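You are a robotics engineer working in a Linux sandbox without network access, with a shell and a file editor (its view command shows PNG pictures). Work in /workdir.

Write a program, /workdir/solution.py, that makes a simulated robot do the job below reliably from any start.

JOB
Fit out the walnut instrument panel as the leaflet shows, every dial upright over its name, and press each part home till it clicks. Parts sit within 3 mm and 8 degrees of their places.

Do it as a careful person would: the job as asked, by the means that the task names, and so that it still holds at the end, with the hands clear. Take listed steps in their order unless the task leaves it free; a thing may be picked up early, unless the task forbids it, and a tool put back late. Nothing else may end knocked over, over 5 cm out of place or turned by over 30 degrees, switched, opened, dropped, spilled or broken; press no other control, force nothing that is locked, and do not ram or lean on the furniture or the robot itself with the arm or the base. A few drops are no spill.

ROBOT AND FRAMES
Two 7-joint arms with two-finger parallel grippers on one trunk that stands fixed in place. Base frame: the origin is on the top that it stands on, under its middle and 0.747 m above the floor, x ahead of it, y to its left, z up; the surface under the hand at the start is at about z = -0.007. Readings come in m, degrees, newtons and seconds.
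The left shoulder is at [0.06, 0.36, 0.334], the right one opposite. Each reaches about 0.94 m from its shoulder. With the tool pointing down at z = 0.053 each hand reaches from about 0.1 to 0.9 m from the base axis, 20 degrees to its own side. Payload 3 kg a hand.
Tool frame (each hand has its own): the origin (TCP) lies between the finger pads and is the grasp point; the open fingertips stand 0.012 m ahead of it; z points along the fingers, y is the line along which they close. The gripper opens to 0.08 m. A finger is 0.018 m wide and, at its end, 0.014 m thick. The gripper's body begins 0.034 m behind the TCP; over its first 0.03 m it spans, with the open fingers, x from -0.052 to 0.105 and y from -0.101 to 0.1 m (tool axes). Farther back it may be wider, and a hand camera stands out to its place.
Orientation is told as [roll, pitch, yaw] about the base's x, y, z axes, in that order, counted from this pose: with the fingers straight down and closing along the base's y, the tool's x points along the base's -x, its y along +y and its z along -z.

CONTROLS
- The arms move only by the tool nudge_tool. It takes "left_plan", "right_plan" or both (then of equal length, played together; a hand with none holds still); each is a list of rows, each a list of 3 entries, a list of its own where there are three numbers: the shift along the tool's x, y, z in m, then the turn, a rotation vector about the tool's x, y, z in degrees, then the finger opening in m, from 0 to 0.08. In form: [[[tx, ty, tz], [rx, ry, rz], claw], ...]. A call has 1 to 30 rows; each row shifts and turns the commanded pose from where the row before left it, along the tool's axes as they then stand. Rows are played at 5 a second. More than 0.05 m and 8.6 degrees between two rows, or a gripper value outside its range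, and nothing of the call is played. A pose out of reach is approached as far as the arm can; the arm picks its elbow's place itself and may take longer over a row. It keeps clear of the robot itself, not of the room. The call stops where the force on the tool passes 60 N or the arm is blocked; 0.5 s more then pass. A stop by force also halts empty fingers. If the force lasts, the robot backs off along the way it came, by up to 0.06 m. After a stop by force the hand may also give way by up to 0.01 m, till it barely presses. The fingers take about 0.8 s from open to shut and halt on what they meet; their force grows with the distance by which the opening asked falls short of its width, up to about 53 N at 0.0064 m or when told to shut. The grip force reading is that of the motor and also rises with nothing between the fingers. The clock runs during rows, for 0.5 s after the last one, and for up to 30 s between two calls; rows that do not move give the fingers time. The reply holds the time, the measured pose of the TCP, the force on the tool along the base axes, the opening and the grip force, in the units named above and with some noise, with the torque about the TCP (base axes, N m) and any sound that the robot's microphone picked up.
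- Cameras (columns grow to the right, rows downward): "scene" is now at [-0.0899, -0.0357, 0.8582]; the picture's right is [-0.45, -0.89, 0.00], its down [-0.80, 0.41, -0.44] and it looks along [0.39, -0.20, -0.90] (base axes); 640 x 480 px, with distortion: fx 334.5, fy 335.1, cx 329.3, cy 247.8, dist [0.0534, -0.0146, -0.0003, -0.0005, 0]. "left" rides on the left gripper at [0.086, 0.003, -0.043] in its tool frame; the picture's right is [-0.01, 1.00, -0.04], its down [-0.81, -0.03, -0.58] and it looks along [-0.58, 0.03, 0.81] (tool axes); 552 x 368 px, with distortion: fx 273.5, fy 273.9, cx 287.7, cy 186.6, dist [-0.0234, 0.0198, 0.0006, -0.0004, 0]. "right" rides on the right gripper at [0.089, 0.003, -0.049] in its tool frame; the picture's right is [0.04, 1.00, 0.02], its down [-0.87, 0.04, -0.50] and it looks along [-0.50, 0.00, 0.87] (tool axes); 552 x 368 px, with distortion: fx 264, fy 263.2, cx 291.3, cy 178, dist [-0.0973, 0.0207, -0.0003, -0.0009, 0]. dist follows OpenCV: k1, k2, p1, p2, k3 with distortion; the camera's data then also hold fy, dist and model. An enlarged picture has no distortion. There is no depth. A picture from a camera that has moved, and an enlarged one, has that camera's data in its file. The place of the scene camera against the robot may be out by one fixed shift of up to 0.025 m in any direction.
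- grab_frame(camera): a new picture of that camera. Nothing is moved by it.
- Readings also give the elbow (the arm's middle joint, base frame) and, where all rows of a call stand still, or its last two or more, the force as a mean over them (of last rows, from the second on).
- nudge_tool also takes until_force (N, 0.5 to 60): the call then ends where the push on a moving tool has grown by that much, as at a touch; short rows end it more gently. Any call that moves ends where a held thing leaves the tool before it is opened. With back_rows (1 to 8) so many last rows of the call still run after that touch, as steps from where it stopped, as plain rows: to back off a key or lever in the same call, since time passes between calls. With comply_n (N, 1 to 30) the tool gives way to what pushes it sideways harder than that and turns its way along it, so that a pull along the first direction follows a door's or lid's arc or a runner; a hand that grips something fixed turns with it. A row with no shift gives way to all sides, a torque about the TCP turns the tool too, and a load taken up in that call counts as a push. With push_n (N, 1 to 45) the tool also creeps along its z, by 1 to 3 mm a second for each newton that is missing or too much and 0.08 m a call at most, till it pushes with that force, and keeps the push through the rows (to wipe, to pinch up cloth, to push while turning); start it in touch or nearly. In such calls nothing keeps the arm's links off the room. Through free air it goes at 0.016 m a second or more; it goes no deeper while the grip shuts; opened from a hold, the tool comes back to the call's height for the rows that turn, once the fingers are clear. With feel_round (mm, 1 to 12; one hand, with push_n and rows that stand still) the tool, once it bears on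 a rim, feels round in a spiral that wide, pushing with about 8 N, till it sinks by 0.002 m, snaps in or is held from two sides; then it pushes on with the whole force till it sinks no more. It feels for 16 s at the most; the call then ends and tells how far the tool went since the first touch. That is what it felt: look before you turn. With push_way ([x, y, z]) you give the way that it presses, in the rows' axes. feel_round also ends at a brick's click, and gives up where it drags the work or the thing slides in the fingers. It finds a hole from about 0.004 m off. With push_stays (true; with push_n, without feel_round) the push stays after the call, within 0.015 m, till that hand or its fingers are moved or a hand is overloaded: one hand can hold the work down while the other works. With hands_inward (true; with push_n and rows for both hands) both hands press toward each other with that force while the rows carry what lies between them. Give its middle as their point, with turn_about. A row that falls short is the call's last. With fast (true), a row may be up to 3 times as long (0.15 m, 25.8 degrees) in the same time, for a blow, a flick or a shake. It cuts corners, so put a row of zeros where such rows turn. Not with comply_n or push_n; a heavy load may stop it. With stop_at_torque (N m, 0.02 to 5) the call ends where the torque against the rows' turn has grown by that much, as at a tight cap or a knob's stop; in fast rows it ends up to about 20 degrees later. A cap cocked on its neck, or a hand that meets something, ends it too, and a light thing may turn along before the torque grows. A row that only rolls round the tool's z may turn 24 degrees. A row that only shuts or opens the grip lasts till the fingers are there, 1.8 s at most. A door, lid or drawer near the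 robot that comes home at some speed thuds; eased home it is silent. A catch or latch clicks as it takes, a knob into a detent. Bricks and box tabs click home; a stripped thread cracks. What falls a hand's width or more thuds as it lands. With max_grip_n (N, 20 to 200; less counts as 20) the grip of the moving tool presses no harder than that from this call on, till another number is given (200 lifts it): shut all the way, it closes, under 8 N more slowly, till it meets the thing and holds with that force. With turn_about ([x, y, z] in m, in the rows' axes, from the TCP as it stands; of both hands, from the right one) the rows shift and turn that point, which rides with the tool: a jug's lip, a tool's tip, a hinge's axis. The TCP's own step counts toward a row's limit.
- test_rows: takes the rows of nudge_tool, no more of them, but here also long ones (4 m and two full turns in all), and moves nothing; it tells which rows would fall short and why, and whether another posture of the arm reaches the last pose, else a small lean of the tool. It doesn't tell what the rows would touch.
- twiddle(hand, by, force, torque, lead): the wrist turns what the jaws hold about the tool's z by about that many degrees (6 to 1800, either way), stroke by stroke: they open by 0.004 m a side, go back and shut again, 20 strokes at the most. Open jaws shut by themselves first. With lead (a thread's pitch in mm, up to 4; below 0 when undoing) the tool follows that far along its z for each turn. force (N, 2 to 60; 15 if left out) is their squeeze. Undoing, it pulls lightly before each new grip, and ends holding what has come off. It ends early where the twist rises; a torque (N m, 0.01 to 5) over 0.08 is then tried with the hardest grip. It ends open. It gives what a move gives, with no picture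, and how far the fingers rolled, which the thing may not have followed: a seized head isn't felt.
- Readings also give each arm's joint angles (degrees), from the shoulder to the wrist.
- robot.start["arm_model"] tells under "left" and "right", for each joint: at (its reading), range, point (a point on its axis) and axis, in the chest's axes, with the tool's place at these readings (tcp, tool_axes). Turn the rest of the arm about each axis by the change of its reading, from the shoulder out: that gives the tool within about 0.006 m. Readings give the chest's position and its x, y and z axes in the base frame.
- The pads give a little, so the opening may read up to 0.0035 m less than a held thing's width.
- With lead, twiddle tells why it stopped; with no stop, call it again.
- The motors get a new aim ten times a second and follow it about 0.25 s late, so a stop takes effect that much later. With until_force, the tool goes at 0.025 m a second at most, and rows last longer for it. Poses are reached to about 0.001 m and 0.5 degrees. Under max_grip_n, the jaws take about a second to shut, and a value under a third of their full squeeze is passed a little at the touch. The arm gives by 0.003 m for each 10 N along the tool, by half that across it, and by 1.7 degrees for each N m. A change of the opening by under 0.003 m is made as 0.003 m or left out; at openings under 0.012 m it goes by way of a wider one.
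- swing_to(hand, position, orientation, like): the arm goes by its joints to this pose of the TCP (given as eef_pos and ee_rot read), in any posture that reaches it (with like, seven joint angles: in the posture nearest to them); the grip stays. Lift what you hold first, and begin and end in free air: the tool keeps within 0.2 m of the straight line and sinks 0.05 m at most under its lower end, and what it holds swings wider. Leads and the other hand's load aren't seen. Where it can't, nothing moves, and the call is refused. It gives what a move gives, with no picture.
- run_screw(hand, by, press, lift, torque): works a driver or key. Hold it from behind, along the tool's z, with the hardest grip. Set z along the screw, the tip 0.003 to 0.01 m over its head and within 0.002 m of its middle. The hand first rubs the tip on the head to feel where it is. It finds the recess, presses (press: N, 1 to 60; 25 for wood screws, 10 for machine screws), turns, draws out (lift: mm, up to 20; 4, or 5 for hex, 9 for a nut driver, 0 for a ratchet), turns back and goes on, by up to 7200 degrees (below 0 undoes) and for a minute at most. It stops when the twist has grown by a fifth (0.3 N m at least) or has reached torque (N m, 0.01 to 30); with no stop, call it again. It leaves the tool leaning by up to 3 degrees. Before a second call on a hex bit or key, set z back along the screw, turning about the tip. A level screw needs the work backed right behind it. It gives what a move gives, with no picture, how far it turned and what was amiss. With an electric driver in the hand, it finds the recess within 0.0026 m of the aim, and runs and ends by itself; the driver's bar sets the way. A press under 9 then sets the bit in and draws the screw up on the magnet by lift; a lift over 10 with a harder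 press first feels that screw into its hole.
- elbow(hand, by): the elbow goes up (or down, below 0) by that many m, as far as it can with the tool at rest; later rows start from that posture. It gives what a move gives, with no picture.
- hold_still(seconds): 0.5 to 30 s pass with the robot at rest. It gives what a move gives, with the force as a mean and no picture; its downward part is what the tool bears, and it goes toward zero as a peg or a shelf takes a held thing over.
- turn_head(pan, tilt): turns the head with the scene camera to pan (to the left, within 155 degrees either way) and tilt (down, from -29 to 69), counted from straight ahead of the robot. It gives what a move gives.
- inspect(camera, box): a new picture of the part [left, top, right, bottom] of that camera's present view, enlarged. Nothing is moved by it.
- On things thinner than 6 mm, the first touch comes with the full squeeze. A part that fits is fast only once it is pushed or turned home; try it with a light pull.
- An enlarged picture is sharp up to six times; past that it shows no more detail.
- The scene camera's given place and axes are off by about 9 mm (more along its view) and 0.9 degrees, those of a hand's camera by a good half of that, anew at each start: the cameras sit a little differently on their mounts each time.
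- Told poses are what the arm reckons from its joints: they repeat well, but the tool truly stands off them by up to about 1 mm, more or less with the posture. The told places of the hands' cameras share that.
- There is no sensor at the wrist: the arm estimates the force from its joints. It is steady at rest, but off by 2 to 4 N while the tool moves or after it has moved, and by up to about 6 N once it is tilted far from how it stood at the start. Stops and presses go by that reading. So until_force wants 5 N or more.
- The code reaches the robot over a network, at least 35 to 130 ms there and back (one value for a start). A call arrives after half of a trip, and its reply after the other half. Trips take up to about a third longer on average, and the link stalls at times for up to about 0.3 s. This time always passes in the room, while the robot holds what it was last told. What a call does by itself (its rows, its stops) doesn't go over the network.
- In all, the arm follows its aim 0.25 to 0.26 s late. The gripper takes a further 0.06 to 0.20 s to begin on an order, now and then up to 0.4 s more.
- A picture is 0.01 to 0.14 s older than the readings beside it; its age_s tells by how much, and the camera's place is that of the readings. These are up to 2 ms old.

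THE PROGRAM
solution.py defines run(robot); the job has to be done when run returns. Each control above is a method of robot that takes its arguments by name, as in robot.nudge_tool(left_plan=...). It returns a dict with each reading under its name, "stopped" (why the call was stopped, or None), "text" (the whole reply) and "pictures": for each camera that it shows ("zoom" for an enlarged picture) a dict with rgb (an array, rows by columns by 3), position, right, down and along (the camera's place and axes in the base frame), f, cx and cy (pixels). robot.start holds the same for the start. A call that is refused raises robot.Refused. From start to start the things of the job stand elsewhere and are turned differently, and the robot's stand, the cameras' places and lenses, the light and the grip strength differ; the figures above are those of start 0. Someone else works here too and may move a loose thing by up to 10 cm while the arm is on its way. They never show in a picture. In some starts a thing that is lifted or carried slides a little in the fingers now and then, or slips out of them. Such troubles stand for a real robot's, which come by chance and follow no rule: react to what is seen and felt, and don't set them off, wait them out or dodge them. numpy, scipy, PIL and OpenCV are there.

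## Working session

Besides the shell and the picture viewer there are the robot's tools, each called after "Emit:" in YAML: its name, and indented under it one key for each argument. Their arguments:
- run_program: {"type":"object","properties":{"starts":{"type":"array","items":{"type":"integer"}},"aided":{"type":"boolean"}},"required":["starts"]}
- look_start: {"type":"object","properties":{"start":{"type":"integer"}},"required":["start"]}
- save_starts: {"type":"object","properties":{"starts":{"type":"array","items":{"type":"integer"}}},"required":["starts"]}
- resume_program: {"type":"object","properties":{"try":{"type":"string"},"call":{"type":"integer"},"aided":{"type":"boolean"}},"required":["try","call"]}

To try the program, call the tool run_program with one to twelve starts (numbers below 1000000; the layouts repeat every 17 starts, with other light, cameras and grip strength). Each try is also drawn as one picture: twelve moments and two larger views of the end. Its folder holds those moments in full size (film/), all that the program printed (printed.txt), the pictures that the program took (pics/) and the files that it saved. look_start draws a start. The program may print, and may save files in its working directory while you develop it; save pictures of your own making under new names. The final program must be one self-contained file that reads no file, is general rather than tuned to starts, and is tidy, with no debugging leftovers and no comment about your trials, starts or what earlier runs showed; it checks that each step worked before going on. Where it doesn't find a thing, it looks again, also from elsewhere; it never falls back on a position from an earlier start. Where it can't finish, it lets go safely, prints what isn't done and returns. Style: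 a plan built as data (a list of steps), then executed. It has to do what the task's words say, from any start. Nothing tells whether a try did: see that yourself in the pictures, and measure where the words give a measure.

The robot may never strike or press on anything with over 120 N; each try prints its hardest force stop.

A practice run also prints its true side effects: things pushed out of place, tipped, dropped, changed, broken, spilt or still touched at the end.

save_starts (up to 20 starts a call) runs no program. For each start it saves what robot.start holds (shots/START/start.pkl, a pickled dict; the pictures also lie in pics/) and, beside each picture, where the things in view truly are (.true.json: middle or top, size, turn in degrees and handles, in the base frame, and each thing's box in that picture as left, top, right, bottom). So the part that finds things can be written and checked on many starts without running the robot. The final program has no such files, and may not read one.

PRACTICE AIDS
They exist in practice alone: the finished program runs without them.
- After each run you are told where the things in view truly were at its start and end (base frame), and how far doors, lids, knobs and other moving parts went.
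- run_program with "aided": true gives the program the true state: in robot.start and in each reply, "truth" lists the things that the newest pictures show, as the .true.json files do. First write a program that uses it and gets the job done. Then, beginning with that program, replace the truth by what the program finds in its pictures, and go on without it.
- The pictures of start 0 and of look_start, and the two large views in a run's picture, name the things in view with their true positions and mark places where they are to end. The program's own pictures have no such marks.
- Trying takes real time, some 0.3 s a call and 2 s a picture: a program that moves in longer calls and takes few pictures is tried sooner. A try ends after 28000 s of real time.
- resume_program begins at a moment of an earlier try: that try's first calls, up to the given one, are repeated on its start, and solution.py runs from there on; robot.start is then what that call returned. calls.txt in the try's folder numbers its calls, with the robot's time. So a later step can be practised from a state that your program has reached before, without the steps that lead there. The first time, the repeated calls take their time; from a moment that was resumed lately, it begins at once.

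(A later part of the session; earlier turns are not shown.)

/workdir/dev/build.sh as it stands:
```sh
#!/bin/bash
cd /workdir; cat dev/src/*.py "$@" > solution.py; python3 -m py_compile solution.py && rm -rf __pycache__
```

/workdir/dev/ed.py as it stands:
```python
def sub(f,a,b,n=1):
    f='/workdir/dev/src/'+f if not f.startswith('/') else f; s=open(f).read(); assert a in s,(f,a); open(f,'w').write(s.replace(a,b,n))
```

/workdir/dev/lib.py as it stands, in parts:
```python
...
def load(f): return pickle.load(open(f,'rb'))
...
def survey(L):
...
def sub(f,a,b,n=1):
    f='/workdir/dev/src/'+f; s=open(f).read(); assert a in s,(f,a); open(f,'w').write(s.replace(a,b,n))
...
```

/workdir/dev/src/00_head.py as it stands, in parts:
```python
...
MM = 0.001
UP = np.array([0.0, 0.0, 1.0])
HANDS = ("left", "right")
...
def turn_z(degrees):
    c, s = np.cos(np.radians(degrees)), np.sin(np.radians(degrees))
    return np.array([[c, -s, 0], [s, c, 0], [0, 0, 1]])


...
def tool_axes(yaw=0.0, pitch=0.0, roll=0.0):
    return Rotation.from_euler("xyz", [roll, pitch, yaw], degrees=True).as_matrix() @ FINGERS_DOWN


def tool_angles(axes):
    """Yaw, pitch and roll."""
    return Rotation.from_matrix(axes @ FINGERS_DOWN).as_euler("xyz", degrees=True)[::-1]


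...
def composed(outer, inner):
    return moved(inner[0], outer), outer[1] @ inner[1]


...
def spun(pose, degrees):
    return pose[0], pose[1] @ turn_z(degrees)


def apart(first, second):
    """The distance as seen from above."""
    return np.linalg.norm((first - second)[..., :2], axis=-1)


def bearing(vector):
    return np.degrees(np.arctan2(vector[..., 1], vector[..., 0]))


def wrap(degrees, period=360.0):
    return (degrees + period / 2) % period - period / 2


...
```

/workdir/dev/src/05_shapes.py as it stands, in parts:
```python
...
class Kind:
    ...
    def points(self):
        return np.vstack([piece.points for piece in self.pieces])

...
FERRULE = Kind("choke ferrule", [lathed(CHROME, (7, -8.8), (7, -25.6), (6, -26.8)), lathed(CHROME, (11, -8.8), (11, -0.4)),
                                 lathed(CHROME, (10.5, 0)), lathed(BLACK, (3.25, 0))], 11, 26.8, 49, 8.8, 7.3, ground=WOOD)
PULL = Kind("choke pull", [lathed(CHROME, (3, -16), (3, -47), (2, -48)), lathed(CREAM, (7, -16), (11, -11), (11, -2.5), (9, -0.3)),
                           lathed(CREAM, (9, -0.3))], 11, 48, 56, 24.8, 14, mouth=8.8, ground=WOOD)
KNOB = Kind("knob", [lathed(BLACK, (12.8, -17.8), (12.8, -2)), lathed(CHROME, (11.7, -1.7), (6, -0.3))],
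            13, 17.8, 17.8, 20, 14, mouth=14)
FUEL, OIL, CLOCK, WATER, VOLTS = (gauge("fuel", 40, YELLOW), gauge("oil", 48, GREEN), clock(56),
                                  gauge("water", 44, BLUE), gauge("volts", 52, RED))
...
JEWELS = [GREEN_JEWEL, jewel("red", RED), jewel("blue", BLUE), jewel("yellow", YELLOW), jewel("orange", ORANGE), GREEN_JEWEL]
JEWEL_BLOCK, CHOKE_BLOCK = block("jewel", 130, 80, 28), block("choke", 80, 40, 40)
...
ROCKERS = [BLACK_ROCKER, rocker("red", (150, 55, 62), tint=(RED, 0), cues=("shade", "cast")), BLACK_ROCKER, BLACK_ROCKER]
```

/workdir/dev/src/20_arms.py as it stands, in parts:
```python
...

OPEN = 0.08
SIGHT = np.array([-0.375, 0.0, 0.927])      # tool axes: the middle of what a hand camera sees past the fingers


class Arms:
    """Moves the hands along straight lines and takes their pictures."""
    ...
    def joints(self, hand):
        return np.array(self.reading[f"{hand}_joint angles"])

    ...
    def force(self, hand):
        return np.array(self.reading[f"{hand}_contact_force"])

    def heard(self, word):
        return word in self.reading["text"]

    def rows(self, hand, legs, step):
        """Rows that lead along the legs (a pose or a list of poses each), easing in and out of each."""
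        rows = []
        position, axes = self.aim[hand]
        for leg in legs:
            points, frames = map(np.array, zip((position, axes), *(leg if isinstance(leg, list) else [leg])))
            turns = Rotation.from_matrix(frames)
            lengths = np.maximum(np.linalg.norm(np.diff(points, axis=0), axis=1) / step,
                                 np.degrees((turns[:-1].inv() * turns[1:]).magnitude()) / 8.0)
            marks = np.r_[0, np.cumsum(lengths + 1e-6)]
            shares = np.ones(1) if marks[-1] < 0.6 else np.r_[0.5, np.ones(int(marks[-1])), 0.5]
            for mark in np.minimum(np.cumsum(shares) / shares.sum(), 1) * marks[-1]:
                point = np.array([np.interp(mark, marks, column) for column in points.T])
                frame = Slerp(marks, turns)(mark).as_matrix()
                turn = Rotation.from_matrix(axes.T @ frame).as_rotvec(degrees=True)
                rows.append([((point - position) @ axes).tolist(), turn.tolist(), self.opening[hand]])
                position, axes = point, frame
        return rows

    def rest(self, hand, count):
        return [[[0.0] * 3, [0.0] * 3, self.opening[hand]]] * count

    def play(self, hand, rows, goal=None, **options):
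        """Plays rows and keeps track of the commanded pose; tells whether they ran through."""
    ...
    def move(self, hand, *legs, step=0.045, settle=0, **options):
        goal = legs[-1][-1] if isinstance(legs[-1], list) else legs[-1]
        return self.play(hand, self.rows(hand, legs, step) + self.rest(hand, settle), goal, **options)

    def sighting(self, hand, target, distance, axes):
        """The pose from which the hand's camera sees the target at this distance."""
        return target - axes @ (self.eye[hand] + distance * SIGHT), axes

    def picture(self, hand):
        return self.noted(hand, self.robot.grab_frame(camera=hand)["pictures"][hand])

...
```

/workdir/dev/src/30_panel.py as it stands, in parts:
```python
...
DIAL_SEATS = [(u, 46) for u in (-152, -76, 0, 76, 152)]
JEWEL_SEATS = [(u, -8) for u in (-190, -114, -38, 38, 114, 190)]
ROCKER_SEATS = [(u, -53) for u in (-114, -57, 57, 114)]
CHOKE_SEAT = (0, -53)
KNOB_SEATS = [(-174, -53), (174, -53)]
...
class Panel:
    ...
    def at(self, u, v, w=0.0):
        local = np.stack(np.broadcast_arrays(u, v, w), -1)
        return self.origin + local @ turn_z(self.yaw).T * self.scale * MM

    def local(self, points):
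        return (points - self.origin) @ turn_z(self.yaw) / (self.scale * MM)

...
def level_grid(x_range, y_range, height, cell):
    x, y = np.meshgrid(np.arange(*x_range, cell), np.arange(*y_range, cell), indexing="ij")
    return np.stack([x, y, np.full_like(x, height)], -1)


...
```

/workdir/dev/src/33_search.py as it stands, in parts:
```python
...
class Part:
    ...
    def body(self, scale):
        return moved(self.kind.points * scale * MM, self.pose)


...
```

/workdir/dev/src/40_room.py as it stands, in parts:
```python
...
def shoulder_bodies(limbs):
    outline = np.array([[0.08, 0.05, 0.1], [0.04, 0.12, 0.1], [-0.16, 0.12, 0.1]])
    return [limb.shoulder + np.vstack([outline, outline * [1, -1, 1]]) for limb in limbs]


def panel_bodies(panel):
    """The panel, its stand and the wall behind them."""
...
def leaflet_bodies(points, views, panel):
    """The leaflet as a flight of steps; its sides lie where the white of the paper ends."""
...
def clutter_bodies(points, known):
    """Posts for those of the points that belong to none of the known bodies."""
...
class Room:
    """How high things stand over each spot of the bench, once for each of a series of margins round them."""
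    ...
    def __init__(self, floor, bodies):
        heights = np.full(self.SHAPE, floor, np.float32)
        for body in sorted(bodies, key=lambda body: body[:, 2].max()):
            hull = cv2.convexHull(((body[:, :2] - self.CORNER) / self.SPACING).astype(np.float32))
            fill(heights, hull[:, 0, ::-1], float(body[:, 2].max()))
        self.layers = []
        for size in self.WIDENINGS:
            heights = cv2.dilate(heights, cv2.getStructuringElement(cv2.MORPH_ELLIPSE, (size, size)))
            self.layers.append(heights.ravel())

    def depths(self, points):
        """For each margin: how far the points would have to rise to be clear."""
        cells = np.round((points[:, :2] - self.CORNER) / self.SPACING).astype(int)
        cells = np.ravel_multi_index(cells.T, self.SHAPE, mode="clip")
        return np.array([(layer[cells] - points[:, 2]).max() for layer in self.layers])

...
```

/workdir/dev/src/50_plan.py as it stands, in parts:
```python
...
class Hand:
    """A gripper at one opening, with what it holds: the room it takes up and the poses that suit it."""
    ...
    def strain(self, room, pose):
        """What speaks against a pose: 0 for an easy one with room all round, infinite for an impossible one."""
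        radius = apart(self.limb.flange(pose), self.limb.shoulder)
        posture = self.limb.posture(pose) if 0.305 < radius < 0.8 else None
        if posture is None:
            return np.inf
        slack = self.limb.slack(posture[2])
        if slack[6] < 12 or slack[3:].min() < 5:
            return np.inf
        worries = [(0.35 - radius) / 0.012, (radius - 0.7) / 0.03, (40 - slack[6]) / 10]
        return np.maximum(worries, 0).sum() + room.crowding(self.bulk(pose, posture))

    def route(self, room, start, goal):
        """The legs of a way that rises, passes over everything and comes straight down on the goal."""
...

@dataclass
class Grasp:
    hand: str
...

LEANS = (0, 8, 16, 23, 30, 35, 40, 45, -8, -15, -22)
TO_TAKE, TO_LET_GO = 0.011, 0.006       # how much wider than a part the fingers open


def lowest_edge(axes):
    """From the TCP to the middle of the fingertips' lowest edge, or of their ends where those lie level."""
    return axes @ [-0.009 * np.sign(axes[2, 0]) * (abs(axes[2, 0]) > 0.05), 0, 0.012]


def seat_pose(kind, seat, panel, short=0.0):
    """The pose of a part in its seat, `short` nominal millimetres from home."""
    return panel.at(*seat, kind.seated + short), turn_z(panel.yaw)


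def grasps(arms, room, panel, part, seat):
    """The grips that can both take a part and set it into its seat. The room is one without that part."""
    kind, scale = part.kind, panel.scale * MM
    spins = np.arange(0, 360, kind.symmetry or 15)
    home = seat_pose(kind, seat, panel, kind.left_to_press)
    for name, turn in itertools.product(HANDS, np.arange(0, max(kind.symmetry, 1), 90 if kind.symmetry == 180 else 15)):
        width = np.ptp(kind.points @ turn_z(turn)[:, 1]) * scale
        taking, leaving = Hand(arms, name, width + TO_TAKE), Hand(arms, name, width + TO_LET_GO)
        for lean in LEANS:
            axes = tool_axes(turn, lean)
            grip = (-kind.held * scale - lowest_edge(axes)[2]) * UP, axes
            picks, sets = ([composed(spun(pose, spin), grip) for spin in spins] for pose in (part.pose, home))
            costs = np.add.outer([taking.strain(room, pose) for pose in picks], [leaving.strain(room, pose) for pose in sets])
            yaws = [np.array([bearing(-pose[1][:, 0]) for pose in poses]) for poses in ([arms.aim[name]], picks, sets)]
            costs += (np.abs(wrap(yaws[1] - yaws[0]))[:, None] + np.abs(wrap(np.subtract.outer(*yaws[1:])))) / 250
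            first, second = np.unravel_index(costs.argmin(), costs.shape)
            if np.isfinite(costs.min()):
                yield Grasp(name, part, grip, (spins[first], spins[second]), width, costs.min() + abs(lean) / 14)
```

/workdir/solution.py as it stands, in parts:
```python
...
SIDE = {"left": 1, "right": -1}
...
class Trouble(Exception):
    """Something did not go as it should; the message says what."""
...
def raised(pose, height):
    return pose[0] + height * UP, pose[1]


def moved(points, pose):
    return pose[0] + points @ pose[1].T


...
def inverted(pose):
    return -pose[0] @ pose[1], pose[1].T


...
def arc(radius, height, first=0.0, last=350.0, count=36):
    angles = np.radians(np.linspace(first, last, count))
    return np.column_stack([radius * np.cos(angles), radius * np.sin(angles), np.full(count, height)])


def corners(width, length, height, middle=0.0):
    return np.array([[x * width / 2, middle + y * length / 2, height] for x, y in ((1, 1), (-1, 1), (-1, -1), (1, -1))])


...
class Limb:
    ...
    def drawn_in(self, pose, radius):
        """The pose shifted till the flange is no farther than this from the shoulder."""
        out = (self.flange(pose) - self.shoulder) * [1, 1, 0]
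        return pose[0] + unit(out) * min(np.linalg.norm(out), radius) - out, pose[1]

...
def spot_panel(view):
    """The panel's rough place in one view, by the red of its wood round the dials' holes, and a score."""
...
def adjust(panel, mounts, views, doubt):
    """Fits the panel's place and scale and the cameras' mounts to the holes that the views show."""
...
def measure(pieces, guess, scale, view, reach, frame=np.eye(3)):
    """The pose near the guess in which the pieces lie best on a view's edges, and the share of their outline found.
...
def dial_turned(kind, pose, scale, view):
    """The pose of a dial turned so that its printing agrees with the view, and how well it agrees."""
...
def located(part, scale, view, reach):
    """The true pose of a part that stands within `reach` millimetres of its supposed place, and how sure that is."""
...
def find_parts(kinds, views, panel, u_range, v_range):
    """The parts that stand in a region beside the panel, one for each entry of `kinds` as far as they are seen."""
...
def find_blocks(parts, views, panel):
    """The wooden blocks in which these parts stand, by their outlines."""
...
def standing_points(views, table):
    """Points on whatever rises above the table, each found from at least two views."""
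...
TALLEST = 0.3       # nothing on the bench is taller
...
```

```bash
cd /workdir
python3 - <<'E'
exec(open('dev/ed.py').read())
sub('40_room.py','''    outline = np.array([[0.08, 0.05, 0.1], [0.04, 0.12, 0.1], [-0.16, 0.12, 0.1]])''','''    outline = np.array([[0.078, 0.035, 0.1], [0.05, 0.075, 0.1], [0, 0.1, 0.1], [-0.16, 0.1, 0.1]])''')
s=open('dev/src/50_plan.py').read()
a=s.index('@dataclass\nclass Grasp')
s=s[:a]+'''LEANS = (0, 8, 16, 23, 30, 35, 40, 45, -8, -15, -22)
TO_TAKE, TO_LET_GO = 0.011, 0.006       # how much wider than a part the fingers open


@dataclass
class Transfer:
    """One way to take a part and set it down elsewhere."""
    cost: float
    hand: str
    part: Part
    goal: tuple     # the part's pose as it is let go
    grip: tuple     # the tool's pose in the part's own frame
    spin: float     # how far the grip is turned about the part when it is taken
    width: float
    opening: float


def lowest_edge(axes):
    """From the TCP to the middle of the fingertips' lowest edge, or of their ends where those lie level."""
    return axes @ [-0.009 * np.sign(axes[2, 0]) * (abs(axes[2, 0]) > 0.05), 0, 0.012]


def grip_at(depth, turn, lean, roll=0.0):
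    axes = tool_axes(turn, lean, roll)
    return (-depth - lowest_edge(axes)[2]) * UP, axes


def seat_pose(kind, seat, panel, short=0.0):
    """The pose of a part in its seat, `short` nominal millimetres from home."""
    return panel.at(*seat, kind.seated + short), turn_z(panel.yaw)


class Planner:
    """Weighs the ways to move one part, in a room that does not hold it."""

    def __init__(self, arms, room, panel, kind):
        self.arms, self.room, self.panel, self.kind = arms, room, panel, kind
        self.scale = panel.scale * MM

    def width(self, turn):
        return np.ptp(self.kind.points @ turn_z(turn)[:, 1]) * self.scale

    def transfers(self, part, goals, styles):
        """For each hand and grip, the easiest way to one of the goals, which are (cost, pose).

        A style is (cost, nominal depth, roll, skew); the closing fingers turn a part square that they meet askew.
        """
        spins = np.arange(0, 360, self.kind.symmetry or 15)
        turns = np.arange(0, max(self.kind.symmetry, 1), 90 if self.kind.symmetry == 180 else 15)
        for name, turn, (extra, depth, roll, skew) in itertools.product(HANDS, turns, styles):
            width = self.width(turn)
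            opening = min(self.width(turn + skew) + TO_TAKE, OPEN)
            taking, leaving = Hand(self.arms, name, opening), Hand(self.arms, name, width + TO_LET_GO)
            for lean in LEANS:
                grip = grip_at(depth * self.scale, turn, lean, roll)
                picks = self.feasible(taking, grip, [(0, part.pose)], spins + skew)
                sets = self.feasible(leaving, grip, goals, spins) if picks else []
                now = tool_angles(self.arms.aim[name][1])[0]
                ways = [(first + second + (abs(wrap(here - now)) + abs(wrap(there - here))) / 250, spin, goal)
                        for (first, here, spin, _), (second, there, _, goal) in itertools.product(picks, sets)]
                if ways:
                    cost, spin, goal = min(ways, key=lambda way: way[0])
                    yield Transfer(cost + extra + abs(lean) / 14, name, part, goal, grip, spin, width, opening)

    def feasible(self, hand, grip, places, spins):
        """The cost, the tool's yaw, the spin and the part's pose for each place and spin that the hand can reach."""
        found = []
        for (extra, pose), spin in itertools.product(places, spins):
            tool = composed(spun(pose, spin), grip)
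            cost = extra + hand.strain(self.room, tool)
            if np.isfinite(cost):
                found.append((cost, bearing(-tool[1][:, 0]), spin, spun(pose, spin)))
        return found

    def to_seat(self, part, seat):
        """Where its neighbours leave the fingers no room, a part is let go with only its stem in the hole."""
        kind = self.kind
        goals = [(0, seat_pose(kind, seat, self.panel, kind.left_to_press))]
        goals += [(2, seat_pose(kind, seat, self.panel, 7))] * (kind is not KNOB)
        return sorted(self.transfers(part, goals, [(0, kind.held, 0, 0)]), key=lambda way: way.cost)

    def free_spots(self, count):
        """Places on the table, well clear of everything and handy for both arms."""
        spots = level_grid((0.15, 0.6), (-0.7, 0.7), self.panel.table + self.kind.length * self.scale, 0.02).reshape(-1, 3)
        spots = spots[np.abs(self.panel.local(spots)[:, 0]) < 470]
        reach = np.array([np.abs(apart(spots, limb.shoulder) - 0.47) for limb in self.arms.limb.values()])
        gaps = self.room.gaps(spots)
        merit = np.where(gaps > self.kind.radius * self.scale + 0.025, np.minimum(gaps, 0.1) - 0.2 * reach.min(0), -np.inf)
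        for _ in range(count):
            if np.isfinite(merit.max()):
                yield spots[merit.argmax()]
                merit[apart(spots, spots[merit.argmax()]) < 0.15] = -np.inf

    def by_way_of_table(self, part, seat):
        """Ways to set the part down where it can be taken afresh; their costs include the way on to the seat."""
        kind, goals = self.kind, []
        for spot, yaw in itertools.product(self.free_spots(5), np.arange(0, max(kind.symmetry, 1), kind.symmetry / 4 or 1)):
            stop = Part(kind, (spot, turn_z(self.panel.yaw + yaw)))
            goals += [(way.cost, stop.pose) for way in self.to_seat(stop, seat)[:1]]
        skews = (0, -12, 12, -24, 24) if kind.symmetry == 180 else (0,)
        styles = [(abs(skew) / 24 + extra, kind.held - less, roll, skew)
                  for skew in skews for extra, less, roll in ((0, 0, 0), (0.5, 4, 0), (2, 4, -9), (2, 4, 9))]
        return sorted(self.transfers(part, sorted(goals, key=lambda goal: goal[0]), styles), key=lambda way: way.cost)


'''
open('dev/src/50_plan.py','w').write(s)
sub('50_plan.py','0.305 < radius < 0.8','0.285 < radius < 0.78')
sub('50_plan.py','(0.35 - radius) / 0.012','(0.34 - radius) / 0.012')
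sub('40_room.py','''        self.layers = []
''','''        self.bare = heights <= floor + MM
        self.layers = []
''')
sub('40_room.py','''    def depths(self, points):
        """For each margin: how far the points would have to rise to be clear."""
        cells = np.round((points[:, :2] - self.CORNER) / self.SPACING).astype(int)
        cells = np.ravel_multi_index(cells.T, self.SHAPE, mode="clip")
''','''    def cells(self, points):
        return np.ravel_multi_index(np.round((points[:, :2] - self.CORNER) / self.SPACING).astype(int).T, self.SHAPE, mode="clip")

    def gaps(self, points):
        """How far each point is from the nearest thing, as seen from above."""
        return cv2.distanceTransform(self.bare.astype(np.uint8), cv2.DIST_L2, 5).ravel()[self.cells(points)] * self.SPACING

    def depths(self, points):
        """For each margin: how far the points would have to rise to be clear."""
        cells = self.cells(points)
''')
E
cat > dev/t13.py <<'E'
exec(open('/workdir/dev/lib.py').read())
KN={k.name:k for k in [FUEL,OIL,CLOCK,WATER,VOLTS,FERRULE,PULL,KNOB,JEWEL_BLOCK,CHOKE_BLOCK]+JEWELS+ROCKERS}
ORDER=list(zip([FUEL,OIL,CLOCK,WATER,VOLTS],DIAL_SEATS))+list(zip(JEWELS,JEWEL_SEATS))+list(zip(ROCKERS,ROCKER_SEATS))+[(FERRULE,CHOKE_SEAT),(PULL,CHOKE_SEAT)]+[(KNOB,s) for s in KNOB_SEATS]
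class R: pass
def tag(g):
    y,p,r=tool_angles(g.grip[1]); sk=wrap(g.spin,g.part.kind.symmetry or 15)
    return '%s%d%s%s:%.1f'%(g.hand[0].upper(),round(p),'r%d'%round(r) if abs(r)>1 else '','s%d'%sk if sk else '',g.cost)
for L in map(int,sys.argv[1:]):
    d=survey(L);P=d['panel'];t0=time.time(); r=R(); r.start=d['start']; A=Arms(r)
    parts=[Part(KN[n],p) for n,p in load(f'v/parts{L}.pkl')]; pts=load(f'v/pts{L}.pkl')
    fixed=shoulder_bodies(A.limb.values())+panel_bodies(P)
    fixed+=leaflet_bodies(pts,d['wide']['left']+d['wide']['right'],P)
    fixed+=clutter_bodies(pts,fixed+[p.body(P.scale) for p in parts])
    fitted=[]; out=[]
    for kind,seat in ORDER:
        PL={p:Planner(A,Room(P.table,fixed+[q.body(P.scale) for q in parts+fitted if q is not p]),P,kind) for p in parts if p.kind is kind}
        G=sorted([w for p,pl in PL.items() for w in pl.to_seat(p,seat)],key=lambda g:g.cost); t=tag(G[0]) if G else 'NONE'
        if (not G or G[0].cost>5) and kind.stands==kind.length:
            t1=time.time(); H=sorted([w for p,pl in PL.items() for w in pl.by_way_of_table(p,seat)],key=lambda g:g.cost)
            t='[%s %s | %s %s %.0fs]'%(kind.name.split()[-1],t,tag(H[0]) if H else 'NONE!!!',H[0].goal[0][:2].round(2) if H else '',time.time()-t1); G=sorted(G+H,key=lambda g:g.cost)
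        fitted.append(Part(kind,seat_pose(kind,seat,P))); out.append(t)
        parts.remove(G[0].part if G else list(PL)[0])
    print(L,'%.0fs'%(time.time()-t0),' '.join(out),flush=True)
E
export OMP_NUM_THREADS=1 OPENBLAS_NUM_THREADS=1; (python3 dev/t13.py 0 1 2 3 4 5 6 7 > v/o1.txt 2>&1 &  python3 dev/t13.py 8 9 10 12 13 14 15 16 > v/o2.txt 2>&1; wait); cat v/o1.txt v/o2.txt
```

```text
0 19s R0:0.2 L-8:1.5 L0:0.6 R16:1.5 R16:1.8 R16:2.2 R8:1.0 R-22:2.3 R35:3.4 R30:2.5 R30:2.4 R8:4.5 R23:4.1 [rocker R45:9.5 | R0:1.5 [0.31 0.16] 9s] [rocker NONE | R-22r-9s-12:11.3 [0.31 0.16] 2s] L16:2.0 L8:0.8 R-8:1.8 R45:4.5
1 30s R0:0.3 L0:0.4 R0:0.4 R-15:1.8 R8:1.7 R16:2.2 R23:2.9 R23:3.4 R30:2.6 R23:2.5 R23:1.9 R0:0.2 R16:1.5 [rocker R40:6.7 | R0:1.8 [0.49 0.18] 14s] [rocker NONE | R8:2.6 [0.49 0.18] 3s] R23:2.3 L16:1.9 R0:0.5 [knob NONE | R-8:3.9 [0.49 0.18] 4s]
2 27s R30:4.5 [gauge NONE | R40:4.7 [ 0.59 -0.3 ] 12s] R0:0.8 L0:0.4 R-8:1.6 L-22:3.2 R16:3.1 L0:1.2 L0:0.9 R16:1.4 L0:1.6 R0:0.5 R0:2.3 R0:0.3 [rocker NONE | R-15:3.8 [ 0.45 -0.4 ] 4s] L0:0.6 L0:0.3 R0:0.8 R16:2.1
3 57s R0:0.4 R0:0.4 L0:0.4 L-22:3.5 R30:2.7 R30:2.8 R8:1.5 R23:2.2 R30:2.6 R30:2.9 R30:2.6 [rocker NONE | R0s12:1.7 [0.45 0.1 ] 17s] [rocker R30:7.7 | R0:0.7 [0.45 0.1 ] 11s] [rocker NONE | R0:1.4 [0.45 0.1 ] 11s] [rocker NONE | R-22s12:7.7 [0.35 0.22] 3s] L0:0.6 L0:0.3 R0:1.0 [knob R35:8.0 | R0:4.1 [0.35 0.22] 6s]
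4 27s [gauge L45:10.4 | L45:8.1 [ 0.43 -0.36] 9s] L16:4.5 [clock L35:5.0 | L45:4.7 [ 0.43 -0.36] 11s] L16:1.4 L0:0.3 L35:3.4 L30:4.0 L30:2.9 L0:0.4 L0:0.6 L0:0.9 R0:0.7 R0:2.9 L8:0.8 L0:1.6 L23:2.5 L23:1.8 R-8:1.6 R0:0.3
5 19s L0:0.2 R0:1.2 L0:0.3 R-8:1.7 L0:0.6 R8:2.6 R8:1.0 R30:3.9 R40:4.1 R23:2.4 R30:2.7 R0:0.3 R30:3.2 R30:2.3 [rocker NONE | R-15s-12:3.2 [0.39 0.32] 7s] R16:2.4 R16:1.5 R0:0.5 [knob NONE | R-15:4.3 [0.39 0.32] 3s]
6 18s L-22:3.7 L16:1.9 L45:4.8 L23:1.9 L0:0.6 L30:2.9 L23:2.9 L23:2.9 L8:1.2 L0:0.4 L0:0.3 R0:0.6 R0:0.5 R0:1.9 [rocker NONE | R0:0.7 [ 0.49 -0.28] 9s] L23:2.9 L23:2.1 R-8:1.8 L0:0.6
7 16s L16:1.5 L0:0.7 R-8:2.0 L0:0.3 R0:1.4 R8:1.7 R16:3.1 R-22:4.0 R16:2.0 R16:1.8 L0:1.1 R0:0.0 [rocker R30:5.5 | R-8s-12:2.3 [ 0.53 -0.44] 6s] R0:0.3 R0:0.8 R-15:5.0 R-22:2.6 R0:0.4 R16:1.8
8 22s L0:0.7 L0:0.3 L0:0.4 R0:0.9 R8:1.1 R8:1.5 R16:2.3 R0:0.7 R16:1.6 R30:5.9 R30:2.9 R0:1.7 R8:1.1 [rocker R40:6.3 | R-15:2.1 [0.51 0.22] 9s] [rocker R40:6.5 | R-15s24:3.0 [0.51 0.22] 4s] L-22:2.6 L-8:1.2 R0:0.3 R35:4.0
9 15s L0:0.4 L0:0.8 L16:2.0 L30:2.5 L0:0.4 L16:2.7 L16:2.2 L16:2.0 L0:0.5 L0:0.5 L0:0.9 R8:1.2 R0:1.0 R-15:4.4 [rocker NONE | R0s24:2.2 [ 0.57 -0.18] 5s] L16:2.3 L-22:2.6 R-22:2.0 L0:0.5
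10 19s R0:0.3 R0:0.4 R8:0.8 L0:0.4 R16:1.6 R30:4.5 R45:6.7 R30:2.8 R45:4.0 R35:3.0 R40:3.5 R8:1.2 R23:2.6 R30:3.9 [rocker NONE | R-8s24:3.3 [0.43 0.12] 7s] L0:0.5 L0:0.5 R0:0.9 [knob R45:7.7 | R-8:3.9 [0.43 0.12] 4s]
12 14s R40:4.5 L0:0.4 R0:0.4 L0:0.4 L0:1.5 R40:3.9 L8:3.0 L0:2.3 L-15:2.9 L0:1.1 L40:4.0 R16:1.6 R0:0.4 R-8:3.2 [rocker NONE | R-22:3.4 [ 0.51 -0.48] 4s] L16:1.4 L0:0.6 R0:0.4 R16:1.9
13 27s R0:0.4 L0:0.4 R0:0.2 R-15:1.9 L-8:2.7 R16:1.8 R0:0.9 R8:1.1 R23:2.4 R30:2.2 R30:2.3 R8:3.6 R16:1.7 [rocker R40:7.1 | R-8:2.2 [0.35 0.3 ] 10s] [rocker NONE | R45r9s24:11.6 [0.35 0.3 ] 3s] L0:0.4 L0:0.4 R0:0.6 [knob R35:6.9 | R-15:4.0 [0.49 0.24] 5s]
14 21s L0:0.7 R0:0.3 L0:0.3 L0:0.5 R0:0.4 R30:3.1 R23:3.7 R30:4.0 R16:1.8 R35:4.2 R45:4.0 R0:0.7 R8:3.2 [rocker NONE | R-8s-24:3.2 [0.49 0.18] 9s] [rocker NONE | R-15s-24:3.9 [0.49 0.18] 3s] L0:0.3 L8:0.8 R0:0.5 R23:3.2
15 26s R0:0.7 L0:0.3 R0:0.3 R8:0.9 L-8:2.0 R8:1.2 R30:5.7 R8:1.1 R23:3.2 R30:2.7 R30:2.2 R23:2.3 [rocker R35:6.6 | R0s12:3.0 [ 0.17 -0.68] 6s] R40:4.6 [rocker NONE | R23:3.4 [0.47 0.3 ] 8s] L0:0.2 L0:0.2 R0:0.4 [knob NONE | R-22:5.6 [0.47 0.3 ] 3s]
16 34s L0:0.2 R0:0.2 L0:0.6 L0:0.7 R23:2.3 R30:2.8 R8:2.0 R23:2.0 R30:3.1 R35:2.9 R45:3.9 R8:0.9 [rocker NONE | R8:1.6 [0.39 0.14] 4s] [rocker NONE | R0:1.1 [0.39 0.14] 12s] [rocker NONE | R-15:5.8 [0.39 0.14] 4s] L0:0.3 L0:0.2 R0:0.5 [knob R45:6.5 | R0:5.0 [0.25 0.24] 6s]
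```

```bash
cd /workdir
python3 - <<'E'
exec(open('dev/ed.py').read())
sub('50_plan.py','''        for name, turn, (extra, depth, roll, skew) in itertools.product(HANDS, turns, styles):
''','''        least, best = min([cost for cost, _ in goals], default=np.inf), 1e9
        for (extra, depth, roll, skew), name, turn in itertools.product(sorted(styles), HANDS, turns):
''')
sub('50_plan.py','''            for lean in LEANS:
                grip =''','''            for lean in leans:
                awkward = extra + abs(lean) / 14
                if least + awkward > best + 1.5:
                    continue
                grip =''')
sub('50_plan.py','''                    yield Transfer(cost + extra + abs(lean) / 14, name''','''                    best = min(best, cost + awkward)
                    yield Transfer(cost + awkward, name''')
sub('50_plan.py','def transfers(self, part, goals, styles):','def transfers(self, part, goals, styles, leans=LEANS):')
sub('50_plan.py','sorted(goals, key=lambda goal: goal[0]), styles), key','goals, styles, LEANS + (52, 60)), key')
sub('50_plan.py','level_grid((0.15, 0.6), (-0.7, 0.7)','level_grid((0.25, 0.56), (-0.7, 0.7)')
sub('20_arms.py','''    def sighting(self''','''    def feel(self, hand, *legs):
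        """Moves slowly and stops at a touch; tells how far above its goal the tool stayed."""
        self.move(hand, *legs, step=0.005, until_force=TOUCH)
        return self.pose(hand)[0][2] - legs[-1][0][2]

    def grip(self, hand, opening):
        self.opening[hand] = opening
        self.play(hand, self.rest(hand, 1), self.aim[hand])

    def reaches(self, hand, poses):
        rows = [self.row(hand, *pair) for pair in zip([self.aim[hand], *poses], poses)]
        return "every row is in reach" in self.robot.test_rows(**{f"{hand}_plan": rows})["text"]

    def raise_elbow(self, hand):
        """Brings the elbow back up where it has sagged to one side."""
        posture = self.limb[hand].posture(self.aim[hand])
        if posture is not None and np.linalg.norm(posture[0] - self.reading[f"{hand}_elbow"]) > 0.12:
            self.reading = self.robot.elbow(hand=hand, by=0.3)
            self.aim[hand] = self.pose(hand)

    def sighting(self''')
sub('20_arms.py','''    def rows(self, hand, legs, step):''','''    def row(self, hand, start, end):
        shift, turn = composed(inverted(start), end)
        return [shift.tolist(), Rotation.from_matrix(turn).as_rotvec(degrees=True).tolist(), self.opening[hand]]

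    def rows(self, hand, legs, step):''')
sub('20_arms.py','''        position, axes = self.aim[hand]
        for leg in legs:
            points, frames = map(np.array, zip((position, axes), *(''','''        now = self.aim[hand]
        for leg in legs:
            points, frames = map(np.array, zip(now, *(''')
sub('20_arms.py','''                point = np.array([np.interp(mark, marks, column) for column in points.T])
                frame = Slerp(marks, turns)(mark).as_matrix()
                turn = Rotation.from_matrix(axes.T @ frame).as_rotvec(degrees=True)
                rows.append([((point - position) @ axes).tolist(), turn.tolist(), self.opening[hand]])
                position, axes = point, frame
''','''                pose = np.array([np.interp(mark, marks, column) for column in points.T]), Slerp(marks, turns)(mark).as_matrix()
                rows.append(self.row(hand, now, pose))
                now = pose
''')
sub('20_arms.py','OPEN = 0.08\n','OPEN = 0.08\nTOUCH = 8.0\n')
E
cat > dev/src/60_place.py <<'E'
# ---------------------------------------------------------------- the workplace

SCAN = [(360, -70, 42), (260, -70, 42), (260, -10, 34), (360, -10, 34),      # u and v of the camera, the hand's pitch
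        (360, 70, 18), (260, 70, 18), (260, 150, 10), (360, 150, 10)]
LAID_OUT = {"left": [FUEL, OIL, CLOCK, WATER, VOLTS, FERRULE, PULL], "right": [*JEWELS, *ROCKERS, KNOB, KNOB]}


class Workplace:
    """Knows what stands where, finds it out with the hands' cameras and moves the hands clear of it."""

    def __init__(self, arms):
        self.arms = arms
        self.panel = None
        self.fixtures = shoulder_bodies(arms.limb.values())
        self.loose, self.fitted = [], {}
        self.room = Room(TALLEST + 0.03, self.fixtures)
        self.working = None

    def room_without(self, part=None):
        parts = [other for other in (*self.loose, *self.fitted.values()) if other is not part]
        return Room(self.panel.table, self.fixtures + [other.body(self.panel.scale) for other in parts])

    def travel(self, name, goal, load=(), settle=2):
        arms = self.arms
        if self.working not in (None, name):
            self.park(self.working)
        self.working = name
        hand = Hand(arms, name, max(arms.opening[name], arms.width(name)), load)
        if not arms.move(name, *hand.route(self.room, arms.aim[name], goal), settle=settle):
            if arms.reading["stopped"] or np.linalg.norm(arms.pose(name)[0] - goal[0]) > 3 * MM:
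                raise Trouble(f"the {name} hand did not get through: {arms.reading['stopped'] or 'out of reach'}")
        arms.raise_elbow(name)

    def park(self, name, settle=0):
        self.travel(name, (np.array([0.31, 0.43 * SIDE[name], 0.7]), tool_axes(0, 18)), settle=settle)
        self.working = None

    def face(self, name, target, distance, yaw, pitch):
        """Brings a camera to bear on the target, as near to this yaw and pitch as is easy; tells whether it could."""
        arms = self.arms
        hand, options = Hand(arms, name, OPEN), []
        for turn, tilt in itertools.product(range(-180, 180, 15), (-10, 0, 10, 20)):
            wanted = arms.sighting(name, target, distance, tool_axes(yaw + turn, pitch + tilt))
            pose = hand.limb.drawn_in(wanted, 0.66)
            shortfall = np.linalg.norm(pose[0] - wanted[0])
            options.append((abs(turn) / 30 + abs(tilt) / 10 + shortfall / 0.05 + 2 * hand.strain(self.room, pose), pose))
        cost, pose = min(options, key=lambda option: option[0])
        if np.isinf(cost):
            return False
        arms.opening[name] = OPEN
        try:
            self.travel(name, pose)
        except Trouble:
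            return False
        return True

    def overlook(self):
        """Finds the panel roughly, from the places where the hands wait."""
        spots = []
        for name in sorted(HANDS, key=lambda name: SIDE[name] * self.arms.pose(name)[0][1]):
            self.park(name, settle=2)
            spots.append(spot_panel(self.arms.picture(name)))
        _, self.panel = max(spots, key=lambda spot: spot[0])

    def scan_side(self, name):
        """Plain and enlarged pictures of the bench on this hand's side of the panel."""
        panel, side = self.panel, -SIDE[name]
        for u, v, pitch in SCAN:
            if self.face(name, panel.at(side * u, v) * [1, 1, 0] + 0.54 * UP, 0, panel.yaw + 90, pitch):
                region = corners(350, 300, -40, 1.5 * v + 10) + [side * 325, 0, 0]
                yield self.arms.picture(name), self.arms.enlarged(name, panel.at(*region.T))

    def sight_panel(self, name, stations):
        """Pictures of the panel's holes from stations given as (turn from the arm's direction, pitch, distance)."""
        panel, shoulder = self.panel, self.arms.limb[name].shoulder
        u = min((-100, 0, 100), key=lambda u: abs(apart(panel.at(u, 0), shoulder) - 0.45))
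        target = panel.at(u, -15)
        for turn, pitch, distance in stations:
            if self.face(name, target, distance, bearing(target - shoulder) - SIDE[name] * turn, pitch):
                yield self.arms.enlarged(name, panel.at(*(corners(120 + 310 * distance, 400 * distance + 30, 0, -15) + [u, 0, 0]).T))
                if distance < 0.3:
                    yield self.arms.picture(name)

    def calibrate(self, views, doubts):
        for doubt in doubts:
            self.panel, counts = adjust(self.panel, self.arms.mount, views, doubt)
        return min(counts.values())

    def survey(self):
        """Measures the panel and the cameras' mounts, and finds the parts and whatever else stands about."""
        self.overlook()
        wide, near, holes = [], [], []
        for name in HANDS:
            for plain, enlarged in self.scan_side(name):
                wide.append(plain)
                near.append(enlarged)
            holes += self.sight_panel(name, [(-60, 22, 0.44), (-10, 10, 0.42), (50, 22, 0.44)])
        self.calibrate(holes, (0.02, 0.012))
        self.calibrate(holes + near + wide, (0.006, 0.002))
        points = standing_points(wide, self.panel.table)
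        self.furnish(points, wide)
        local = self.panel.local(points)
        for name in HANDS[::-1]:
            holes += self.sight_panel(name, [(70, 8, 0.17), (0, 35, 0.19), (-60, 8, 0.17)])
        if self.calibrate(holes + near + wide, (0.004, 0.0015)) < 25:
            raise Trouble("too few of the panel's holes were seen")
        for name, kinds in LAID_OUT.items():
            views = [view for view in near if view.hand == name]
            parts = find_parts(kinds, views, self.panel, sorted((-130 * SIDE[name], -540 * SIDE[name])), (-250, 420))
            self.loose += parts + find_blocks(parts, views, self.panel)
        self.furnish(self.panel.at(*local.T), wide)

    def furnish(self, points, views):
        panel = self.panel
        self.fixtures = shoulder_bodies(self.arms.limb.values()) + panel_bodies(panel) + leaflet_bodies(points, views, panel)
        self.fixtures += clutter_bodies(points, self.fixtures + [part.body(panel.scale) for part in self.loose])
        self.room = self.room_without()


E
cat > dev/src/70_job.py <<'E'
# ---------------------------------------------------------------- handling the parts

FIRM = 48.0     # the hardest press, in newtons


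def round_about(points, margin):
    """The corners of a box round the points."""
    return np.array(list(itertools.product(*zip(points.min(0) - margin, points.max(0) + margin))))


class Handling:
    """Carries out one transfer of a part."""

    def __init__(self, place, way):
        self.place, self.arms, self.panel, self.way = place, place.arms, place.panel, way
        self.name, self.part, self.kind = way.hand, way.part, way.part.kind
        self.scale = place.panel.scale * MM
        self.grip = way.grip
        self.clicked = False

    @property
    def tool(self):
        return self.arms.pose(self.name)

    @property
    def held_pose(self):
        return composed(self.tool, inverted(self.grip))

    def at_pick(self):
        return composed(spun(self.part.pose, self.way.spin), self.way.grip)

    def over_pick(self):
        tips = self.part.pose[0][2] - self.kind.held * self.scale
        return raised(self.at_pick(), max(0.04, self.panel.table + 0.07 - tips))

    def over_goal(self, height):
        return composed(raised(self.way.goal, height), self.grip)

    def load(self):
        return [moved(self.kind.points * self.scale, inverted(self.grip))]

    def in_reach(self):
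        hand, room = Hand(self.arms, self.name, self.way.opening), self.place.room
        poses = []
        for start, goal in ((self.arms.aim[self.name], self.at_pick()), (self.at_pick(), self.over_goal(0))):
            first, arch, last = hand.route(room, start, goal)
            poses += [*(arch[index] for index in np.linspace(0, len(arch) - 1, 9).astype(int)), last]
        return self.arms.reaches(self.name, poses)

    def take(self):
        arms, name, part = self.arms, self.name, self.part
        arms.opening[name] = self.way.opening
        self.place.travel(name, self.over_pick())
        head = moved(np.vstack([piece.points for piece in self.kind.head]) * self.scale, part.pose)
        pose, share = located(part, self.panel.scale, arms.enlarged(name, round_about(head, 0.006)), 4)
        if share < 0.3:
            raise Trouble(f"the {self.kind.name} is not where it was")
        part.pose = pose
        if arms.feel(name, self.at_pick()) > 2.5 * MM:
            raise Trouble(f"the fingers met something on their way to the {self.kind.name}")
        arms.grip(name, 0.0)
        if abs(arms.width(name) + 1.4 * MM - self.way.width) > 2.5 * MM:
            raise Trouble(f"the fingers did not close on the {self.kind.name}")
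        planned = inverted(self.way.grip)
        x, _, z = moved(pose[0], inverted(self.tool))
        self.grip = inverted((np.array([x, planned[0][1], z]), planned[1]))

    def check_hold(self, seat):
        """Looks at how the part sits in the fingers."""
        kind, expected = self.kind, self.held_pose
        points = np.vstack([moved(kind.points * self.scale, expected), self.panel.at(*(arc(kind.radius, kind.mouth) + [*seat, 0]).T)])
        view = self.arms.enlarged(self.name, round_about(points, 0.003))
        pose, share = measure(kind.pieces, expected, self.panel.scale, view, (3, 0.6, 6, 0.5, 8, 0), self.tool[1])
        if kind.symmetry == 360:
            pose, _ = dial_turned(kind, pose, self.panel.scale, view)

    def insert(self, seat):
        arms, name, kind = self.arms, self.name, self.kind
        depth = self.panel.at(*seat, kind.mouth + kind.length)[2] - self.way.goal[0][2]
        self.place.travel(name, self.over_goal(depth + 0.018), self.load())
        self.check_hold(seat)
        for height in (0.008, 0.003):
            arms.move(name, self.over_goal(depth + height), step=0.01)
            arms.aim[name] = self.tool
        left = arms.feel(name, self.over_goal(depth + 0.001), self.over_goal(0))
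        self.clicked = arms.heard("snap")
        if left > depth - 0.005:
            raise Trouble(f"the {kind.name} does not go into its seat")

    def set_down(self):
        self.place.travel(self.name, self.over_goal(0.015), self.load(), settle=0)
        self.arms.feel(self.name, self.over_goal(-0.001))
        self.part.pose = self.way.goal

    def let_go(self):
        self.arms.grip(self.name, self.way.width + TO_LET_GO)
        self.arms.move(self.name, raised(self.arms.aim[self.name], 0.022), step=0.015)

    def press(self, seat):
        """Presses on the part's top with the fingertips, harder by steps, till it clicks."""
        arms, name, kind = self.arms, self.name, self.kind
        axes = composed(self.way.goal, self.way.grip)[1]
        home = self.panel.at(*seat, kind.seated) - lowest_edge(axes), axes
        arms.grip(name, 38 * self.scale if kind.symmetry == 360 else 0.0)
        arms.move(name, raised(home, 0.008), step=0.01)
        idle = arms.force(name)[2]
        arms.feel(name, raised(home, -0.004))
        self.clicked |= arms.heard("snap")
        give = 0.15 * MM * (UP + axes[2, 2] * axes[:, 2])       # how the arm yields to each newton
        pushed = 0.0
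        while not self.clicked and arms.force(name)[2] - idle < FIRM - 2 and pushed < 80:
            more = min(FIRM - (arms.force(name)[2] - idle), 15)
            pushed += more
            arms.move(name, (arms.aim[name][0] - more * give, arms.aim[name][1]), step=0.004)
            self.clicked |= arms.heard("snap")
        proud = self.tool[0][2] - home[0][2]
        arms.move(name, (arms.aim[name][0] + (pushed + TOUCH) * give + 0.012 * UP, axes), step=0.015)
        if not self.clicked or proud > 2.5 * MM:
            raise Trouble(f"the {kind.name} has not clicked home")


class Fitter:
    """The steps of the job."""

    def __init__(self, robot):
        self.arms = Arms(robot)
        self.place = Workplace(self.arms)

    def survey(self):
        self.place.survey()

    def choose(self, kind, seat, may_stop):
        """The easiest transfer that the arm can really make, and whether it ends in the seat."""
        place = self.place
        planners = {part: Planner(self.arms, place.room_without(part), place.panel, kind)
                    for part in place.loose if part.kind is kind}
        ways = [(way.cost, way, True) for part, planner in planners.items() for way in planner.to_seat(part, seat)]
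        if may_stop and kind.stands == kind.length and min([way[0] for way in ways], default=np.inf) > 5:
            ways += [(way.cost + 2, way, False) for part, planner in planners.items() for way in planner.by_way_of_table(part, seat)]
        for _, way, direct in sorted(ways, key=lambda way: way[0] + 0.5 * (way[1].hand != place.working))[:25]:
            handling = Handling(place, way)
            if handling.in_reach():
                return handling, direct
        raise Trouble(f"no hand can bring the {kind.name} to its seat")

    def fit(self, kind, seat):
        place = self.place
        for attempt in range(2):
            handling, direct = self.choose(kind, seat, attempt == 0)
            handling.take()
            place.room = place.room_without(handling.part)
            if direct:
                handling.insert(seat)
                place.loose.remove(handling.part)
                place.fitted[kind, seat] = Part(kind, seat_pose(kind, seat, place.panel))
            else:
                handling.set_down()
            handling.let_go()
            place.room = place.room_without()
            if direct:
                return handling.press(seat)

    def withdraw(self):
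        if self.place.working:
            self.place.park(self.place.working)


E
cat > dev/src/90_run.py <<'E'
# ---------------------------------------------------------------- the plan

@dataclass
class Step:
    title: str
    action: callable
    arguments: tuple = ()


LEAFLET = [([FUEL, OIL, CLOCK, WATER, VOLTS], DIAL_SEATS), (JEWELS, JEWEL_SEATS), (ROCKERS, ROCKER_SEATS),
           ([FERRULE], [CHOKE_SEAT]), ([PULL], [CHOKE_SEAT]), ([KNOB, KNOB], KNOB_SEATS)]


def build_plan():
    fits = [Step(f"fit the {kind.name}", Fitter.fit, (kind, seat)) for kinds, seats in LEAFLET for kind, seat in zip(kinds, seats)]
    return [Step("survey the bench", Fitter.survey), *fits, Step("take the hands away", Fitter.withdraw)]


def run(robot):
    fitter = Fitter(robot)
    for step in build_plan():
        try:
            step.action(fitter, *step.arguments)
        except Trouble as trouble:
            print(f"Not done: {step.title}: {trouble}.")
            if "clicked" not in str(trouble):
                return
E
cat > dev/log.py <<'E'


# ======== dev logger
import pickle, time as _time
_LOG=open('log.txt','w'); _M=open('measures.pkl','wb'); _CTX={}
def _say(*a): print(*a,file=_LOG,flush=True)
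def _f(v,k=1000,n=1): return '['+' '.join('%.*f'%(n,x*k) for x in np.ravel(v))+']'
def _patch(owner,name,after=None,before=None):
    old=getattr(owner,name) if owner else globals()[name]
    def new(*a,**k):
        if before: before(*a,**k)
        r=old(*a,**k)
        if after: after(r,*a,**k)
        return r
    if owner: setattr(owner,name,new)
    else: globals()[name]=new
def _played(r,A,h,rows,goal=None,**o):
    R=A.reading; p=A.pose(h); extra={k:v for k,v in R.items() if not k.startswith(('left_','right_','chest','head','pictures','text','time','stopped','truth'))}
    _say('   %.1f %s n%d'%(R['time'],h[0],len(rows)),_f(p[0]),_f(tool_angles(p[1]),1,0),'e'+_f(p[0]-goal[0]) if goal else '','F'+_f(A.force(h),1,0),'w%.1f/%.0f'%(A.width(h)*1000,R[h+'_grip_force']),o or '',(R['stopped'] or '')[:110],extra or '')
_patch(Arms,'play',_played)
_patch(Arms,'reaches',lambda r,A,h,p: r or _say('   test_rows: no',h))
def _elbow(A,h):
    post=A.limb[h].posture(A.aim[h])
    if post is not None and np.linalg.norm(post[0]-A.reading[h+'_elbow'])>0.08: _say('   elbow off %.2f'%np.linalg.norm(post[0]-A.reading[h+'_elbow']),A.joints(h))
_patch(Arms,'raise_elbow',before=_elbow)
def _measured(r,pieces,guess,scale,view,reach,frame=np.eye(3)):
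    if 'kind' not in _CTX: return
    _say('   measure',_CTX['stage'],_f((r[0][0]-guess[0])@frame),_f(Rotation.from_matrix(r[0][1]@guess[1].T).as_rotvec(degrees=True)@frame,1),'share %.2f'%r[1])
    pickle.dump(dict(_CTX,guess=guess,scale=scale,view=view.__dict__,reach=reach,frame=frame,result=r),_M); _M.flush()
_patch(None,'measure',_measured)
_patch(None,'dial_turned',lambda r,kind,pose,*a: 'kind' in _CTX and _say('   dial turn %.1f agreement %.2f'%(bearing((pose[1].T@r[0][1])[:,0]),r[1])))
for _n,_v in list(vars(Handling).items()):
    if callable(_v) and _n not in ('__init__','at_pick','over_pick','over_goal','load','in_reach'):
        def _b(H,*a,_n=_n,**k): _CTX.update(stage=_n,kind=H.kind.name,panel=H.panel.__dict__,goal=H.way.goal); _say('  '+_n)
        _patch(Handling,_n,before=_b)
def _chosen(r,F,kind,seat,*a):
    w=r[0].way; _CTX['seat']=seat; _say('==',kind.name,seat,w.hand,'direct' if r[1] else 'RELAY','cost %.1f'%w.cost,'grip',_f(tool_angles(w.grip[1]),1,0),'spin',w.spin,'from',_f(w.part.pose[0],1000,0),'width %.1f'%(w.width*1000))
_patch(Fitter,'choose',_chosen)
_patch(None,'adjust',lambda r,p,m,v,d: _say('adjust',d,r[1],_f(r[0].origin),'%.2f %.4f'%(r[0].yaw,r[0].scale),[_f(m[h]) for h in HANDS]))
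_SV={}
_patch(Workplace,'calibrate',lambda r,W,views,d: _SV.update(views=views))
def _furnished(r,W,points,views):
    pickle.dump(dict(start=dict(W.arms.robot.start),panel=W.panel.__dict__,mounts=W.arms.mount,points=points,fixtures=W.fixtures,loose=[(p.kind.name,p.pose) for p in W.loose],views=[v.__dict__ for v in _SV['views']]),open('survey.pkl','wb'))
    _say('furnished',len(points),len(W.loose))
_patch(Workplace,'furnish',_furnished)
_old_init=Trouble.__init__
def _trouble(self,*a): _old_init(self,*a); _say('!! TROUBLE',*a)
Trouble.__init__=_trouble
E
dev/build.sh dev/log.py && wc -l solution.py
```

```text
1622 solution.py
```

Emit:
run_program:
  starts: [2]
  aided: true

```text
start 2: the program ran to its end; ended at 173 s after 105 calls; force stops 0; side effects: the hand isn't clear of dp fuel; picture: runs/022_start2/film.png
truly, at the start (base frame, m): cream choke pull middle [0.537, 0.379, 0.027], turned 19.0 degrees; fuel gauge middle [0.318, 0.433, 0.016], turned -60.0 degrees; oil gauge middle [0.204, 0.362, 0.02], turned -64.0 degrees; dash clock middle [0.216, 0.291, 0.023], turned -72.0 degrees; water gauge middle [0.463, 0.321, 0.018], turned -100.0 degrees; volt gauge middle [0.34, 0.331, 0.021], turned -87.0 degrees; green warning jewel middle [0.325, -0.323, 0.021], turned -152.0 degrees; red warning jewel middle [0.362, -0.327, 0.021], turned 54.0 degrees; blue warning jewel middle [0.367, -0.285, 0.021], turned 19.0 degrees; yellow warning jewel middle [0.33, -0.281, 0.021], turned -29.0 degrees; orange warning jewel middle [0.358, -0.368, 0.021], turned -35.0 degrees; green warning jewel middle [0.321, -0.364, 0.021], turned -143.0 degrees; black dash rocker middle [0.431, -0.242, 0.013], turned -91.0 degrees; red dash rocker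 middle [0.431, -0.293, 0.013], turned -107.0 degrees; black dash rocker middle [0.422, -0.362, 0.013], turned -61.0 degrees; black dash rocker middle [0.522, -0.253, 0.013], turned -118.0 degrees
truly, at the end (base frame, m): fuel gauge middle [0.341, 0.158, 0.053], turned -88.0 degrees; oil gauge middle [0.204, 0.362, 0.02], turned -64.0 degrees; dash clock middle [0.216, 0.291, 0.023], turned -72.0 degrees; water gauge middle [0.463, 0.321, 0.018], turned -100.0 degrees; volt gauge middle [0.34, 0.331, 0.021], turned -87.0 degrees; green warning jewel middle [0.325, -0.323, 0.021], turned -152.0 degrees; red warning jewel middle [0.362, -0.327, 0.021], turned 54.0 degrees; blue warning jewel middle [0.367, -0.285, 0.021], turned 19.0 degrees; yellow warning jewel middle [0.33, -0.281, 0.021], turned -29.0 degrees; orange warning jewel middle [0.358, -0.368, 0.021], turned -35.0 degrees; green warning jewel middle [0.321, -0.364, 0.021], turned -143.0 degrees; black dash rocker middle [0.431, -0.242, 0.013], turned -91.0 degrees; red dash rocker middle [0.431, -0.293, 0.013], turned -107.0 degrees; black dash rocker middle [0.422, -0.362, 0.013], turned -61.0 degrees; black dash rocker middle [0.522, -0.253, 0.013], turned -118.0 degrees; fluted dash knob middle [0.511, -0.296, 0.006], turned -107.0 degrees
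Not done: fit the oil gauge: no hand can bring the oil gauge to its seat.
```

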